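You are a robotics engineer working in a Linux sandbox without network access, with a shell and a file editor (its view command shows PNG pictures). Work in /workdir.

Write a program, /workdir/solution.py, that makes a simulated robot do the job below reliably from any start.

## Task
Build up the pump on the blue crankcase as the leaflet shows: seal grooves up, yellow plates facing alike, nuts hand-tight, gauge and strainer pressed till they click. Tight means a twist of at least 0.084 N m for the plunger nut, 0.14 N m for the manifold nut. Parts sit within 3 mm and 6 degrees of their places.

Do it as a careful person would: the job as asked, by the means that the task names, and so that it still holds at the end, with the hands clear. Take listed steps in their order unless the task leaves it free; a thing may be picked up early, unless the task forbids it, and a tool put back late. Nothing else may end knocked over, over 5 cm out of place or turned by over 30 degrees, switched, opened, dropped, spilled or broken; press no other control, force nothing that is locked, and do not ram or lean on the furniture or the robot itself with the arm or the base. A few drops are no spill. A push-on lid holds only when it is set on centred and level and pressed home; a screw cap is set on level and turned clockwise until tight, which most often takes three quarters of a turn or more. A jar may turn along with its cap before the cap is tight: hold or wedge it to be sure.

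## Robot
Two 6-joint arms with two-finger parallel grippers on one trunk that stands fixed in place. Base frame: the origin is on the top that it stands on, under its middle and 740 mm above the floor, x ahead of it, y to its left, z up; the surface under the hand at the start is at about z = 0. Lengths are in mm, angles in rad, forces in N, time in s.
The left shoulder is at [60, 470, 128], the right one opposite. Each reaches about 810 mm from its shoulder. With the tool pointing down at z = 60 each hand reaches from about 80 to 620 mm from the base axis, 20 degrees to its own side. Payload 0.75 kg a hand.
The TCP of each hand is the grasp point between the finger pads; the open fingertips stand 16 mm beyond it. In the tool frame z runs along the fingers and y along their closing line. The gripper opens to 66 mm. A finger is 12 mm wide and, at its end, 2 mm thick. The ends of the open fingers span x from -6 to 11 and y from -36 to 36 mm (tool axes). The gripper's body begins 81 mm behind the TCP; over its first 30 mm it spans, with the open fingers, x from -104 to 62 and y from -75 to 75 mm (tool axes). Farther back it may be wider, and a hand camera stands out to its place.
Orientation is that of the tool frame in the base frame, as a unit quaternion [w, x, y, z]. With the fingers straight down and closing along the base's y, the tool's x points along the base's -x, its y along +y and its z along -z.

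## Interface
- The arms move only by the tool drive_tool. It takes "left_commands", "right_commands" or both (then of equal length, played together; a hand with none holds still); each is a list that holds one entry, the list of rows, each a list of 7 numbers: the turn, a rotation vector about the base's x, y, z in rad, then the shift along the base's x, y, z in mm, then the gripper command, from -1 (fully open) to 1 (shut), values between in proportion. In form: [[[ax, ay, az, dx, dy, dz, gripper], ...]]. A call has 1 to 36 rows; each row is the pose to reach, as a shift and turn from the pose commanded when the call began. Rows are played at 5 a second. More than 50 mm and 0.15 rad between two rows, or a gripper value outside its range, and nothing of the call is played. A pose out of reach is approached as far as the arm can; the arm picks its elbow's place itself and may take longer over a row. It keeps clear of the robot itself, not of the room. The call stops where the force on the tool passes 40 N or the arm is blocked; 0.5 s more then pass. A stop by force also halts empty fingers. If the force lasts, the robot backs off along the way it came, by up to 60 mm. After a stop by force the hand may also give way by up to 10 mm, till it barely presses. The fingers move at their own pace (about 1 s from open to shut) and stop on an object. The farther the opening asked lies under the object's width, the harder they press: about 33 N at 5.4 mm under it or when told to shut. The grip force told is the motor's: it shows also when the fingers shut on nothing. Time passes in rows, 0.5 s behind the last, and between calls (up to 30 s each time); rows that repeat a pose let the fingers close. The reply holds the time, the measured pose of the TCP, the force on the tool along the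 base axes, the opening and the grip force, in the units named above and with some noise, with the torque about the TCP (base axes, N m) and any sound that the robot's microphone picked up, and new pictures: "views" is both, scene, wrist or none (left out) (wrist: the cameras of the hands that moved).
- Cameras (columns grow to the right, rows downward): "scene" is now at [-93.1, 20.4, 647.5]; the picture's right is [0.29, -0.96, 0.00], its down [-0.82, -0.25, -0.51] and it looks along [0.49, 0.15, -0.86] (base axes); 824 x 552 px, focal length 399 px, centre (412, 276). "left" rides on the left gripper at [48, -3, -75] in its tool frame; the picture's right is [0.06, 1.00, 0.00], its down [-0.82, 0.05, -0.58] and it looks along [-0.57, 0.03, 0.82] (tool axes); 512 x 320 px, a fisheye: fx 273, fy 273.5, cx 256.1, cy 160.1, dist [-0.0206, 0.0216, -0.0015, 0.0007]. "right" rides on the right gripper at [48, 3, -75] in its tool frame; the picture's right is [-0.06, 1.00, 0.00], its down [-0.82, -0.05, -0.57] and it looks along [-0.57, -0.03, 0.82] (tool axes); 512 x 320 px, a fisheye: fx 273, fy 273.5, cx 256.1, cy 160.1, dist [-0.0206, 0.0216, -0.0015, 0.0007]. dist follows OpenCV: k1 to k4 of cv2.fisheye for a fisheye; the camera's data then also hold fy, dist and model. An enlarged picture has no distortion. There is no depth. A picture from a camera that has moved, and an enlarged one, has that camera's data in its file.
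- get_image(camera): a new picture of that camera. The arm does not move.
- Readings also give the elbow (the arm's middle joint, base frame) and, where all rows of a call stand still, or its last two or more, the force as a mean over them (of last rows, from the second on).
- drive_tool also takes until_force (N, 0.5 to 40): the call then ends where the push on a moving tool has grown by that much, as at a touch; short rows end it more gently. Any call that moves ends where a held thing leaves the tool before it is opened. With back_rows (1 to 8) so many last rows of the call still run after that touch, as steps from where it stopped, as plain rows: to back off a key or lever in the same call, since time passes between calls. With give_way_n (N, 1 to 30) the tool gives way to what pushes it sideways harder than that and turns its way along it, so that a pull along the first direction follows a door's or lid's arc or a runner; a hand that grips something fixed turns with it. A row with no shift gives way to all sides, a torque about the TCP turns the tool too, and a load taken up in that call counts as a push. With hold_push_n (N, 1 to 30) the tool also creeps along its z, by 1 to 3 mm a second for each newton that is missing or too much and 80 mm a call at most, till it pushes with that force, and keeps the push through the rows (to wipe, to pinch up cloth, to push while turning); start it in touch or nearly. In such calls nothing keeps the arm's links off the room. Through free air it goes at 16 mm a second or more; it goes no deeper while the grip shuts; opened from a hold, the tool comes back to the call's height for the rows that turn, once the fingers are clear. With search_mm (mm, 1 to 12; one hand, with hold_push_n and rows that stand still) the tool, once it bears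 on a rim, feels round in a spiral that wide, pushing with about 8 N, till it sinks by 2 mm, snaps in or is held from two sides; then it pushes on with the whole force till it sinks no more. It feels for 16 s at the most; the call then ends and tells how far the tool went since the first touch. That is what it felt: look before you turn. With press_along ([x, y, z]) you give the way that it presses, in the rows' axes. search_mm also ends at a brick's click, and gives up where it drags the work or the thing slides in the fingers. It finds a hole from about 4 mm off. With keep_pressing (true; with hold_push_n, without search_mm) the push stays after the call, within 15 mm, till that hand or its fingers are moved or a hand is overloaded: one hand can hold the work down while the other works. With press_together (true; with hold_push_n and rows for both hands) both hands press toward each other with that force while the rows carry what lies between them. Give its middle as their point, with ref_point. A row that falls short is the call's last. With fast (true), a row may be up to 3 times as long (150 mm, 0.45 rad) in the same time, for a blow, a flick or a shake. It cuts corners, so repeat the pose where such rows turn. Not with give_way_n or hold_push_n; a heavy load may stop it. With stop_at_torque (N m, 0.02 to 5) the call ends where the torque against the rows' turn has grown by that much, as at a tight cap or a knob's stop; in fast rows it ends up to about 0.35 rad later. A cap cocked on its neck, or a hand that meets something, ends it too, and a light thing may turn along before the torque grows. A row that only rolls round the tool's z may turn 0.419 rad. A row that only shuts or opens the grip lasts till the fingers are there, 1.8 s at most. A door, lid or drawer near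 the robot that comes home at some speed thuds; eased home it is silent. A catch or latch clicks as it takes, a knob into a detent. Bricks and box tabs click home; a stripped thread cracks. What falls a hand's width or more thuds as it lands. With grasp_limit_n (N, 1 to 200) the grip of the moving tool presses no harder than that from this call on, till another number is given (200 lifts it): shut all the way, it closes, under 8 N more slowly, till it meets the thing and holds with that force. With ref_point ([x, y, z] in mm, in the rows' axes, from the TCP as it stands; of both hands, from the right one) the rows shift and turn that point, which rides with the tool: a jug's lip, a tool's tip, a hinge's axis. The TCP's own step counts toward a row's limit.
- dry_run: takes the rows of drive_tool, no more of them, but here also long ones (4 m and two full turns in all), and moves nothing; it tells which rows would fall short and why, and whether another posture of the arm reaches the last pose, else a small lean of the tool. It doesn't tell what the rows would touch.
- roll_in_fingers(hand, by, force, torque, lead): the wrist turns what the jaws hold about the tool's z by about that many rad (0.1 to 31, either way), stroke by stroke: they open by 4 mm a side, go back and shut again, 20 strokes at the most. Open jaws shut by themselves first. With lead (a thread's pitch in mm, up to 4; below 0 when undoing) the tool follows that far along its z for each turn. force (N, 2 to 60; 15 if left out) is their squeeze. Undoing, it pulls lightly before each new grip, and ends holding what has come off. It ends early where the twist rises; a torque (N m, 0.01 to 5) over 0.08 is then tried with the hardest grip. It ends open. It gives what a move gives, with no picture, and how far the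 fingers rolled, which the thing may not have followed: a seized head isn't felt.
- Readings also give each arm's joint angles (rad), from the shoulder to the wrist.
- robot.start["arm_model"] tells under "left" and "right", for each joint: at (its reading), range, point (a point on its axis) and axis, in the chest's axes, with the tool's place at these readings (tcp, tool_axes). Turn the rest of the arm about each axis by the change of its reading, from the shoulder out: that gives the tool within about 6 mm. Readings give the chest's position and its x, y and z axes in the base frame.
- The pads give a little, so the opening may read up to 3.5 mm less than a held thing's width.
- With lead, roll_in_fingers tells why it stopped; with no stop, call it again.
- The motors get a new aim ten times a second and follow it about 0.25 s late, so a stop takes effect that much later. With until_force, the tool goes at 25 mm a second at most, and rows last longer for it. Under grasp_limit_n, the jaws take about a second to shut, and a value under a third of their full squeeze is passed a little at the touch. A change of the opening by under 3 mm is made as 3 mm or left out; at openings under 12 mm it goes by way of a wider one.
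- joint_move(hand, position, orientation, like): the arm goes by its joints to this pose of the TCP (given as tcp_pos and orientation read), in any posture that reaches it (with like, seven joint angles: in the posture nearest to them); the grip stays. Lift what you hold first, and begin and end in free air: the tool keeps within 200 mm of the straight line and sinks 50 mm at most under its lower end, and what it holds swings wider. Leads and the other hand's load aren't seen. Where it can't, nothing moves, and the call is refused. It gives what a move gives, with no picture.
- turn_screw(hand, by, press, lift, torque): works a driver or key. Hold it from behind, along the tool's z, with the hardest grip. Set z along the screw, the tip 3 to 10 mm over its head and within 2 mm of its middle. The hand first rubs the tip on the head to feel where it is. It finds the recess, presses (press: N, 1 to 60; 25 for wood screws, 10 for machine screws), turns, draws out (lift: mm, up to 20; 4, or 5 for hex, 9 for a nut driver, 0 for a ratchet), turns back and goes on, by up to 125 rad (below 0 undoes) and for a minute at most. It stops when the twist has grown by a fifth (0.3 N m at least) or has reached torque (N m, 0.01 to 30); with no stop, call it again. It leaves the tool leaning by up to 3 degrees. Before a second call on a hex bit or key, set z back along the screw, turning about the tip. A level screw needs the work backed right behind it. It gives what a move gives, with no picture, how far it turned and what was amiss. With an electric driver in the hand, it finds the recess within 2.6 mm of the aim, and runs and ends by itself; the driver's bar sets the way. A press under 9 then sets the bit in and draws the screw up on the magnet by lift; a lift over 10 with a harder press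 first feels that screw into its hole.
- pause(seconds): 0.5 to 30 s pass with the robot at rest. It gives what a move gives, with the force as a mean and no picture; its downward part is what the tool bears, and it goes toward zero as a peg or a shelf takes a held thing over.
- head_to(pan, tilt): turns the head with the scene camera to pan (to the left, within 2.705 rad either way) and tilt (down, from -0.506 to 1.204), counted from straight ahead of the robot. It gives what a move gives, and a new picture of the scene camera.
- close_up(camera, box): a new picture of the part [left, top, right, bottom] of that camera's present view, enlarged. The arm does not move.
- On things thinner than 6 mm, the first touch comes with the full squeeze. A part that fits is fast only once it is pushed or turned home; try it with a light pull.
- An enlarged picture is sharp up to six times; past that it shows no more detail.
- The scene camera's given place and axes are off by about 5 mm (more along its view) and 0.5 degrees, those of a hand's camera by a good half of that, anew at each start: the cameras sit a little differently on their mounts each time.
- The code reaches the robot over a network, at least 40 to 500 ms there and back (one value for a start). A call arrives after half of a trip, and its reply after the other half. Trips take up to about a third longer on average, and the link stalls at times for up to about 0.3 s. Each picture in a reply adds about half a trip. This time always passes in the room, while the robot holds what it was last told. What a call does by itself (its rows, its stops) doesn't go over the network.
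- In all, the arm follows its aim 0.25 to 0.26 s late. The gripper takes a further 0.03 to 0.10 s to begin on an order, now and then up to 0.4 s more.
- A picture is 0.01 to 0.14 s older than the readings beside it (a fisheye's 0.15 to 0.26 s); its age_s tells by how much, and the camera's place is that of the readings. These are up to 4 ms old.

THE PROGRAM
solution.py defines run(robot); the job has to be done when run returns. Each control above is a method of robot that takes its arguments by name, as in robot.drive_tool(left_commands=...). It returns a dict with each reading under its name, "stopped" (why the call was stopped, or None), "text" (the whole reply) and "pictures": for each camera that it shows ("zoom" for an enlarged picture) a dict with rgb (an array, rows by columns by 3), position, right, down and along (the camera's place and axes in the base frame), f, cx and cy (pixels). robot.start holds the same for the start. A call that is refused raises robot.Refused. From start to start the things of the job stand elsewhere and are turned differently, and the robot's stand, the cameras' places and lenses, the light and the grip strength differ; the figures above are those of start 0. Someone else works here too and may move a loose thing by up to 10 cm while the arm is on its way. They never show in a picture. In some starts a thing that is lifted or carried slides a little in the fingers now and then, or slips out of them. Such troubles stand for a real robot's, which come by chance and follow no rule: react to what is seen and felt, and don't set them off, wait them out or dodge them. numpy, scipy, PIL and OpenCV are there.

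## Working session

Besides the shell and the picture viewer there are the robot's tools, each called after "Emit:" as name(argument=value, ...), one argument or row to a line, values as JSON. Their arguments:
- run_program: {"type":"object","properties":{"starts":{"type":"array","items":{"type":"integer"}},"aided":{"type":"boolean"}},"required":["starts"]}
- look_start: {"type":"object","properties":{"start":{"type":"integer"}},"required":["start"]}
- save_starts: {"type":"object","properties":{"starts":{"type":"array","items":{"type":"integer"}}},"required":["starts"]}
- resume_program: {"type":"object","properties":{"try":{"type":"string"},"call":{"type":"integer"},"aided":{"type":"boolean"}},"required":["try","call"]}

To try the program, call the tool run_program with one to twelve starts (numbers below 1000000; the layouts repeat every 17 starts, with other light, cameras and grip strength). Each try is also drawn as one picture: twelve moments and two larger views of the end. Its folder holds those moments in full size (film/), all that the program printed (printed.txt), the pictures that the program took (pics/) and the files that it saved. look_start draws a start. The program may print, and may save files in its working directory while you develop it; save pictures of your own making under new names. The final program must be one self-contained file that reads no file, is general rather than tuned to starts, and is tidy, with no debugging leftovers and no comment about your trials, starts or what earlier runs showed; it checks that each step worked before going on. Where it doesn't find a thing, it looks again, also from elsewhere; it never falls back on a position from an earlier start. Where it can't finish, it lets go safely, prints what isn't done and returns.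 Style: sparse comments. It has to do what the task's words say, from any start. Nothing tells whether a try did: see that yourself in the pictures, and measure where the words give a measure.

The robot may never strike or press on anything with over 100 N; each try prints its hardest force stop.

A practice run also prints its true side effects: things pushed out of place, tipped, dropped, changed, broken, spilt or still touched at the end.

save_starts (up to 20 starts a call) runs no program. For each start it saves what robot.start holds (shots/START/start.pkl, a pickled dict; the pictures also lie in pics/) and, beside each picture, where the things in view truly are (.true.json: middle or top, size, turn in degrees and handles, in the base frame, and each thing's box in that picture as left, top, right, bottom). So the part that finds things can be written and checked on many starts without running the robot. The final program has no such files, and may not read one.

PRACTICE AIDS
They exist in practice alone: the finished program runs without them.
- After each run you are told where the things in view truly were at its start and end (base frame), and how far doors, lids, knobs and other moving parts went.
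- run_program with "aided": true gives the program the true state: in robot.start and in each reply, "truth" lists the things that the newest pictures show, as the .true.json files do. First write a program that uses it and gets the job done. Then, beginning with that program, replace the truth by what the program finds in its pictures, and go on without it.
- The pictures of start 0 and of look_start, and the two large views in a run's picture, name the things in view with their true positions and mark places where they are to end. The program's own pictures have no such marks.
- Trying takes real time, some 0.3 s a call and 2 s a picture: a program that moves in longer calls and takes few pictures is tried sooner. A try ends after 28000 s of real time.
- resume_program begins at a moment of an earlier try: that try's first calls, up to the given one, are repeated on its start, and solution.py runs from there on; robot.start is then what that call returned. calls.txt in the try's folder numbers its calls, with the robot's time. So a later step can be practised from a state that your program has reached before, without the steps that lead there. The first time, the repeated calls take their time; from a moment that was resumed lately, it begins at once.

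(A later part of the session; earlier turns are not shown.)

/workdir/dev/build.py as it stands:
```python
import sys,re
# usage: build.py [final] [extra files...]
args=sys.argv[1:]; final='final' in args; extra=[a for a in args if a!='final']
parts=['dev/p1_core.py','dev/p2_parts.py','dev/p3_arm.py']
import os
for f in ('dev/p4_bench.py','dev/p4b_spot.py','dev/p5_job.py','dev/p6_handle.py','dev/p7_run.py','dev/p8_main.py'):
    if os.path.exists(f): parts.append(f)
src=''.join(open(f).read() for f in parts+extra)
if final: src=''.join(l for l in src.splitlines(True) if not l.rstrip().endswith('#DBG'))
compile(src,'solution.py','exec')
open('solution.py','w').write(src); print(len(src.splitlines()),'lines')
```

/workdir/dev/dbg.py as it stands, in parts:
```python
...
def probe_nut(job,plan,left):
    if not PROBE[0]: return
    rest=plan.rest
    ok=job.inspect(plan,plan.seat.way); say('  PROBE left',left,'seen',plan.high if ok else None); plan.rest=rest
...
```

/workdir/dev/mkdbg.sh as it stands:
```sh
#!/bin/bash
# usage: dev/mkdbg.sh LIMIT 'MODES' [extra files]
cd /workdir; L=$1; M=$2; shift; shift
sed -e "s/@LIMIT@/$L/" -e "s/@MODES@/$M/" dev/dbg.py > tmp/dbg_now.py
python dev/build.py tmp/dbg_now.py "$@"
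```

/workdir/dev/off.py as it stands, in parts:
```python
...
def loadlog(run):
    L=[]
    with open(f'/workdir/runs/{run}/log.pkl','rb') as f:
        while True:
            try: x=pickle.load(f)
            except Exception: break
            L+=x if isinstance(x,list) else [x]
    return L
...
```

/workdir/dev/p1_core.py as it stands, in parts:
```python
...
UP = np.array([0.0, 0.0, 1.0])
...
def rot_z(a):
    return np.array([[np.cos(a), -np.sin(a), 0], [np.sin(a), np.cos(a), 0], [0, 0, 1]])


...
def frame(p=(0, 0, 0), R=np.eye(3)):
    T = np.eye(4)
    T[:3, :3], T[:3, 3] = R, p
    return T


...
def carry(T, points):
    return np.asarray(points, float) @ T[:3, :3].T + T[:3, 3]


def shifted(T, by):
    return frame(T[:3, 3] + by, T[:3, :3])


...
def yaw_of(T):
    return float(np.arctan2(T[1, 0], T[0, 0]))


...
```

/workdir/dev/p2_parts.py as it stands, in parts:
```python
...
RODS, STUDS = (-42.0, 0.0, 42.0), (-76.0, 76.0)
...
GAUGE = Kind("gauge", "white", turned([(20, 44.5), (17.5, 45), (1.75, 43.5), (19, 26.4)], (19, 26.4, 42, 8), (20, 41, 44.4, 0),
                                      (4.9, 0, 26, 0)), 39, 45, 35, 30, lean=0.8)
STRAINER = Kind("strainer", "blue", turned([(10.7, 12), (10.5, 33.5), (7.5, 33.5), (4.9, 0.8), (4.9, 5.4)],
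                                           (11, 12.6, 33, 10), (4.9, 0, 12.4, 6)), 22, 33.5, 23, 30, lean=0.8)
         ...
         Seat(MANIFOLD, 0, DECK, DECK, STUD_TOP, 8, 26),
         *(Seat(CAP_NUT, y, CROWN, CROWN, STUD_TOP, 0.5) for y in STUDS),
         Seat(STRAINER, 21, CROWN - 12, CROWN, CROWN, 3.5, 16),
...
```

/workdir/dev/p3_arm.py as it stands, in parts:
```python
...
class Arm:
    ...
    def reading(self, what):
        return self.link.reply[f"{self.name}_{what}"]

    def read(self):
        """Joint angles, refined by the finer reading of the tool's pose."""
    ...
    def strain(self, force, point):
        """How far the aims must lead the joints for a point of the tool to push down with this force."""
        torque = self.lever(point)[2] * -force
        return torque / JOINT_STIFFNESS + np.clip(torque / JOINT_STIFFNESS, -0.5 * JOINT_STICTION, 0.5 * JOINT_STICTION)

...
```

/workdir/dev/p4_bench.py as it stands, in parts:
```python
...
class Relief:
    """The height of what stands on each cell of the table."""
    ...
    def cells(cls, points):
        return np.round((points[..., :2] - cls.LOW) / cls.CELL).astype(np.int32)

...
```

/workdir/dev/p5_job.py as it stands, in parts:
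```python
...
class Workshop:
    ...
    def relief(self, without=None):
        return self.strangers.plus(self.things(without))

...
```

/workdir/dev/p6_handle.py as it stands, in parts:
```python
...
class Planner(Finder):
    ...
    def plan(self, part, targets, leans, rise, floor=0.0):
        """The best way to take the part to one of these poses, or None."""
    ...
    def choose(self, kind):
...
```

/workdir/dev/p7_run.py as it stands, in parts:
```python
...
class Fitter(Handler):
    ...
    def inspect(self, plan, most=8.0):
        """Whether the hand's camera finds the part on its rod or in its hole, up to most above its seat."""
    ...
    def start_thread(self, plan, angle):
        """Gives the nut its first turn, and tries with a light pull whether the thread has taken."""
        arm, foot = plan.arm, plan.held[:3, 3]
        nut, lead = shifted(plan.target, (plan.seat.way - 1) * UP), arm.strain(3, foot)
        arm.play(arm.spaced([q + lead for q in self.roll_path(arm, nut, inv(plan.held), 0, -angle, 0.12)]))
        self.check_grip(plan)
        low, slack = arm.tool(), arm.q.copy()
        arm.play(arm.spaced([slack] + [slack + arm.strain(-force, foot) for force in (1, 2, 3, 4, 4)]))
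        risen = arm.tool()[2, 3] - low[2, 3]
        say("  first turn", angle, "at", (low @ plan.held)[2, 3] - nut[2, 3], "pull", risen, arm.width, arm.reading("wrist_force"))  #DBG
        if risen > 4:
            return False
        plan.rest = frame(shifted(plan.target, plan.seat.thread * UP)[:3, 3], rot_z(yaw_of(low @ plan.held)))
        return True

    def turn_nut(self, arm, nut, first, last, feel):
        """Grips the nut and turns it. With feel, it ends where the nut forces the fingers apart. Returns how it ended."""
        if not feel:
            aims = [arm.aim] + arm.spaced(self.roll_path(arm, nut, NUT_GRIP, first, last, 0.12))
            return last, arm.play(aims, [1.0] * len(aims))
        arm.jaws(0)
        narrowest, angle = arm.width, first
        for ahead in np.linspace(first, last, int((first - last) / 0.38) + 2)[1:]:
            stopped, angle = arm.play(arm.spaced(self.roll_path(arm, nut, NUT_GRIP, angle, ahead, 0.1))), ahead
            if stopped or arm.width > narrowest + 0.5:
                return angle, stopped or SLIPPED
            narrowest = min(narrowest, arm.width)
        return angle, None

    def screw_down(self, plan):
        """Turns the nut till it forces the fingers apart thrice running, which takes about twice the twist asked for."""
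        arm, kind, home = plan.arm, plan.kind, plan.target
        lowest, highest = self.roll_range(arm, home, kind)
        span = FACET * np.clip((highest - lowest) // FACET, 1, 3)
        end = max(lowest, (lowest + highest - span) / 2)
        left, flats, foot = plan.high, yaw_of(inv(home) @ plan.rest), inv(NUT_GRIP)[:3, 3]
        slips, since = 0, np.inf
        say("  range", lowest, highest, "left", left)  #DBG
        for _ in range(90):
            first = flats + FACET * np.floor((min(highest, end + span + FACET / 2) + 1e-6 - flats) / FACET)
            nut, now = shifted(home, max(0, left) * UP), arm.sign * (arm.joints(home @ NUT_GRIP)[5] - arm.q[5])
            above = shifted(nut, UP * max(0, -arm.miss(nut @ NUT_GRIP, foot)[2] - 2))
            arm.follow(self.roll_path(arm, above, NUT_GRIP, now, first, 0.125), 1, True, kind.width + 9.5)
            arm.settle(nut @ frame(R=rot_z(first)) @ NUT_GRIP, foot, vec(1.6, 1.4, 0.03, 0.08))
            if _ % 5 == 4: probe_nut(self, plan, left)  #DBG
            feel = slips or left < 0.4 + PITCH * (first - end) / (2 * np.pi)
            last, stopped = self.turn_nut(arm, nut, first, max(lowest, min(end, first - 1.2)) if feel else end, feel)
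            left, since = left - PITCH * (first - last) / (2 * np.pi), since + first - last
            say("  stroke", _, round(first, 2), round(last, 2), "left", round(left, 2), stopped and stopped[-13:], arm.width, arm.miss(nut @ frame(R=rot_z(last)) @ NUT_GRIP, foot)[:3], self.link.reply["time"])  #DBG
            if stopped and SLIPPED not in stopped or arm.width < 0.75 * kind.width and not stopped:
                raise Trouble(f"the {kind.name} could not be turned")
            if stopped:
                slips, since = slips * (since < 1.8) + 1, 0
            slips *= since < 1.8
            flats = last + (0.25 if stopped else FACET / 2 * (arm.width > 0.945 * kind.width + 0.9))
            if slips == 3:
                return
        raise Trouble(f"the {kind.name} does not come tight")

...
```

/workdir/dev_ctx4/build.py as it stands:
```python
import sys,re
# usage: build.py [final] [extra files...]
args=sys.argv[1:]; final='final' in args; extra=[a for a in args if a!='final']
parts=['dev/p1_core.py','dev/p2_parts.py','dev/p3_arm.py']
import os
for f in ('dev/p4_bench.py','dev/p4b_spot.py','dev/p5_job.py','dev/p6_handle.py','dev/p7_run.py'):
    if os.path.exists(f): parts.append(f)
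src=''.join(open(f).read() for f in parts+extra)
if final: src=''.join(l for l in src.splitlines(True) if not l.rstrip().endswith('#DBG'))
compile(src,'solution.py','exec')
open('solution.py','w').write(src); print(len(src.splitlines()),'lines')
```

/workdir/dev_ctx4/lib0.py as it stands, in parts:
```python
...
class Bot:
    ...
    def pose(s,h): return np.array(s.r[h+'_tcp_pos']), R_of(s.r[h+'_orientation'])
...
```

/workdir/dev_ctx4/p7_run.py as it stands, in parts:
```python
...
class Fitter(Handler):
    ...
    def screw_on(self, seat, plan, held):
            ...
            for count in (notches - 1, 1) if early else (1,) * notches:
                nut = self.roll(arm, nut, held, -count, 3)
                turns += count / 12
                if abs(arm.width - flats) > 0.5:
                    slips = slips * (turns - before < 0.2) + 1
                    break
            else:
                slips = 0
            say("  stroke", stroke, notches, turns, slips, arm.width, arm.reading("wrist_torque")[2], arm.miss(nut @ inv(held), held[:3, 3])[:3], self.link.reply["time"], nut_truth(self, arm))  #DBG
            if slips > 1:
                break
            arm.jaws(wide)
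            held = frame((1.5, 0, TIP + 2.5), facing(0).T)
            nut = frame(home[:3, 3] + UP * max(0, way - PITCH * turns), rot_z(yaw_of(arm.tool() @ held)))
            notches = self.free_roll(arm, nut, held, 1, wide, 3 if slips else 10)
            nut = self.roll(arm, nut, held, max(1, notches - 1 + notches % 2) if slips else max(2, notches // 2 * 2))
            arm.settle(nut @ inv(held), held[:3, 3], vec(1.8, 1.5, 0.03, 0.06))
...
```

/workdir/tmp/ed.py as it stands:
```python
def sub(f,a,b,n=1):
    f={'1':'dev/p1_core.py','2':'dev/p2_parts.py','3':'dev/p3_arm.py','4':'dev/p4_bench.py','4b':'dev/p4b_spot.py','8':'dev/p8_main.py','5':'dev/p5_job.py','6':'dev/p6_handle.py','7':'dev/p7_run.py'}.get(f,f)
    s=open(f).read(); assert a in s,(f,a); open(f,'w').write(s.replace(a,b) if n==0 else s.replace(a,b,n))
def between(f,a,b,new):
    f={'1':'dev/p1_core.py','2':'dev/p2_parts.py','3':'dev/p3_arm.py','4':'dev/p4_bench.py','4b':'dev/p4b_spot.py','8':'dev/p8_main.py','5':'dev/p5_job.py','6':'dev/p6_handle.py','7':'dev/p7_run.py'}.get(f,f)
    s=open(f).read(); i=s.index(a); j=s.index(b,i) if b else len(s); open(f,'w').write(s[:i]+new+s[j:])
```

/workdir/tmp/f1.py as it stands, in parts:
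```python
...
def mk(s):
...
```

```bash
cd /workdir; python - <<'EOF'
exec(open('tmp/ed.py').read())
sub('7','''plan.rest = frame(shifted(plan.target, plan.seat.thread * UP)[:3, 3], rot_z(yaw_of(low @ plan.held)))''','''plan.rest = frame(carry(low, foot), rot_z(yaw_of(low @ plan.held)))''')
sub('7','(plan.seat.way - 1) * UP), arm.strain(3, foot)','(plan.seat.way - plan.seat.bite - 0.5) * UP), arm.strain(3, foot)')
sub('2','STUD_TOP, 0.5) for y in STUDS','STUD_TOP, 3.5) for y in STUDS')
sub('7','''            if _ % 5 == 4: probe_nut(self, plan, left)  #DBG
''','''            if stroke % 4 == 1 and left > 1 and self.inspect(plan, plan.seat.way):
                left = plan.high - 1
''')
sub('7','for _ in range(90):','for stroke in range(70):')
sub('7','say("  stroke", _,','say("  stroke", stroke,')
sub('7','''            if stopped or arm.width > narrowest + 0.5:''','''            say("      feel", round(angle, 2), arm.reading("wrist_torque")[2], arm.width, arm.reading("gripper_force"), stopped and stopped[-50:-37])  #DBG
            if stopped or arm.width > narrowest + 0.5:''')
EOF
cat > tmp/a.py <<'EOF'
exec(open('/workdir/tmp/f1.py').read().split("if __name__")[0])
L=loadlog('031_start5'); P=[p for n,p,m in L[-1]['parts'] if n=='strainer'][0]
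w=mk(5)
for s in list(w.empty[:-2]):
    w.empty.remove(s); w.filled.append(s)
w.parts=[p for p in w.parts if p.kind in (GAUGE,STRAINER)]
part=[p for p in w.parts if p.kind is STRAINER][0]
d=w.bench.pump[:3,3]-[l for l in L if l['tag']=='pump'][-1]['fit'][:3,3]; print(d)
part.pose=shifted(P,d*(1,1,0))
say=print
t=time.time(); p=w.choose(STRAINER); print(time.time()-t)
h=w.relief().heights; c=Relief.cells(part.middle); print(part.middle, part.pose[:3,2]); print(h[c[1]-12:c[1]+13:2,c[0]-12:c[0]+25].astype(int))
EOF
python tmp/a.py; python tmp/f1.py 0 6 7
```

```text
5 10s se0.99 se0.97 se0.93 pl0.81 pl0.79 pl0.79 nu0.91 nu0.80 nu0.80 ho0.92 ho0.90 ho0.78 se0.93 se0.93 se0.91 ma0.85 nu0.88 nu0.86 ga0.56 st0.70 lack [] miss []
[2.25 4.43 0.16]
PLAN strainer [390.12 473.51  10.93] -> [181.75  -0.    11.  ] left lean -1.85 merit 1.2800000000000002 bold 7 t 0.0 
8.55811595916748
[390.12 473.51  10.93] [ 0.06 -1.    0.  ]
[[ 0  0  0  0  0  0  0  0  0  0  0  0  0  0  0  0  0  0  0  0  0  0  0  0  0  0 48 48 44 44 40 40 36 32 28 28 24]
 [ 0  0  0  0  0  0  0  0  0  0  0  0  0  0  0  0  0  0  0  0  0  0  0  0  0  0 48 48 44 44 40 40 36 36 32 28 24]
 [ 0  0  0  0  0  0  0 21 21 21 21 21 21 21 21 21 21 21 21  0  0  0  0  0  0 52 48 48 44 44 40 40 36 36 32 28 28]
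 [ 0  0  0  0  0  0  0 21 21 21 21 21 21 21 21 21 21 21 21  0  0  0  0  0  0 52 48 48 44 44 40 36 36 32 32 28 28]
 [ 0  0  0  0  0  0 21 21 21 21 21 21 21 21 21 21 21 21 21  0  0  0  0  0  0  0  0 48 44 40 40 36 36 32 32 28 28]
 [ 0  0  0  0  0  0 21 21 21 21 21 21 21 21 21 21 21 21  0  0  0  0  0  0  0  0 52 48 48 44 40 36 36 32 32 28 28]
 [ 0  0  0  0  0  0 21 21 21 21 21 21 21 21 21 21 21 21  0  0  0  0  0  0  0  0 52 48 48 44 40 40 36 32 28 28 24]
 [ 0  0  0  0  0  0  0 21 21 21 21 21 21 21 21 21 21 21  0  0  0  0  0  0  0  0 48 48 44 44 40 40 36 36 32 28 24]
 [ 0  0  0  0  0  0  0  0  0 15 15 15 15 15 15  0  0  0  0  0  0  0  0  0  0  0 48 48 44 44 40 40 36 36 32 32 28]
 [ 0  0  0  0  0  0  0  0  0 15 15 15 15 15 15  0  0  0  0  0  0  0  0  0  0  0  0 48 44 44 40 40 36 36 32 28 28]
 [ 0  0  0  0  0  0  0  0  0 15 15 15 15 15 15  0  0  0  0  0  0  0  0  0  0  0  0 48 44 44 40 36 36 32 32 28 28]
 [ 0  0  0  0  0  0  0  0  0  0  0  0  0  0  0  0  0  0  0  0  0  0  0  0  0  0  0 48 48 44 40 36 36 32 32 28 28]
 [ 0  0  0  0  0  0  0  0  0  0  0  0  0  0  0  0  0  0  0  0  0  0  0  0  0  0 48 48 48 44 44 40 36 32 32 28 28]]
0 8s se0.98 se0.98 se0.74 pl0.80 pl0.79 pl0.74 nu0.87 nu0.86 nu0.84 ho0.94 ho0.94 ho0.84 se0.93 se0.88 se0.84 ma0.99 nu0.92 nu0.85 ga0.79 st0.87 lack [] miss []
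   30s se:l0.0/17 se:l-0.2/15 se:l0.0/17 pl:l0.0/16 pl:l0.0/16 pl:l0.0/16 nu:l0.0/15[96] nu:l0.0/16[309] >nu:l-0.4/13 nu:l0.0/16[120] ho:l0.0/16 ho:l0.0/17 >ho:r0.0/18 ho:l0.0/17 se:l0.2/13 se:l0.0/16 se:l0.4/9 >ma:r-0.2/12 ma:l0.0/18 nu:l0.0/13[309] >nu:r0.0/18 nu:l0.0/17[309] st:r-1.1/14 ga:l-0.2/16
6 9s se0.95 se0.93 se0.92 pl0.77 pl0.76 pl0.74 nu0.89 nu0.87 nu0.84 ho0.86 ho0.86 ho0.83 se0.90 se0.80 se0.74 ma0.96 nu0.85 nu0.72 ga0.73 st0.95 lack [] miss []
   31s se:r0.0/17 se:l0.2/12 se:l0.2/15 pl:l0.4/12 pl:l0.4/13 pl:l0.4/1 nu:l0.0/12[117] >nu:l0.0/18 nu:r0.0/16[120] >nu:r-0.2/12 nu:r0.0/16[309] ho:r0.0/16 ho:r0.0/17 ho:r0.0/15 se:r0.0/16 se:r0.0/16 se:r-0.2/10 ma:r0.0/16 nu:r0.0/17[309] >nu:r0.0/18 nu:l0.0/15[309] st:r-1.1/13 ga:r0.2/13
7 11s se0.99 se0.96 se0.96 pl0.87 pl0.86 pl0.76 nu0.91 nu0.88 nu0.87 ho0.95 ho0.95 ho0.91 se0.96 se0.95 se0.94 ma1.00 nu0.88 nu0.83 ga0.74 st0.57 lack [] miss []
   39s se:l0.0/17 se:l0.0/17 se:l0.0/17 pl:l0.0/16 pl:l0.2/14 pl:l0.0/16 nu:l0.0/15[96] nu:l0.0/16[309] nu:l0.0/8[120] ho:l0.2/13 ho:l0.0/17 >ho:r0.0/18 ho:l0.0/17 se:r0.4/12 se:l-0.2/14 >se:r0.0/18 se:l0.0/16 >ma:r0.0/18 ma:l0.0/18 >nu:r0.0/18 nu:l0.0/15[309] >nu:r0.0/16 nu:l0.0/17[309] >st:l-1.6/16 st:l-1.2/7 ga:l0.0/18
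```

```bash
cd /workdir; dev/mkdbg.sh 3800 '{}'
```

```text
1964 lines
```

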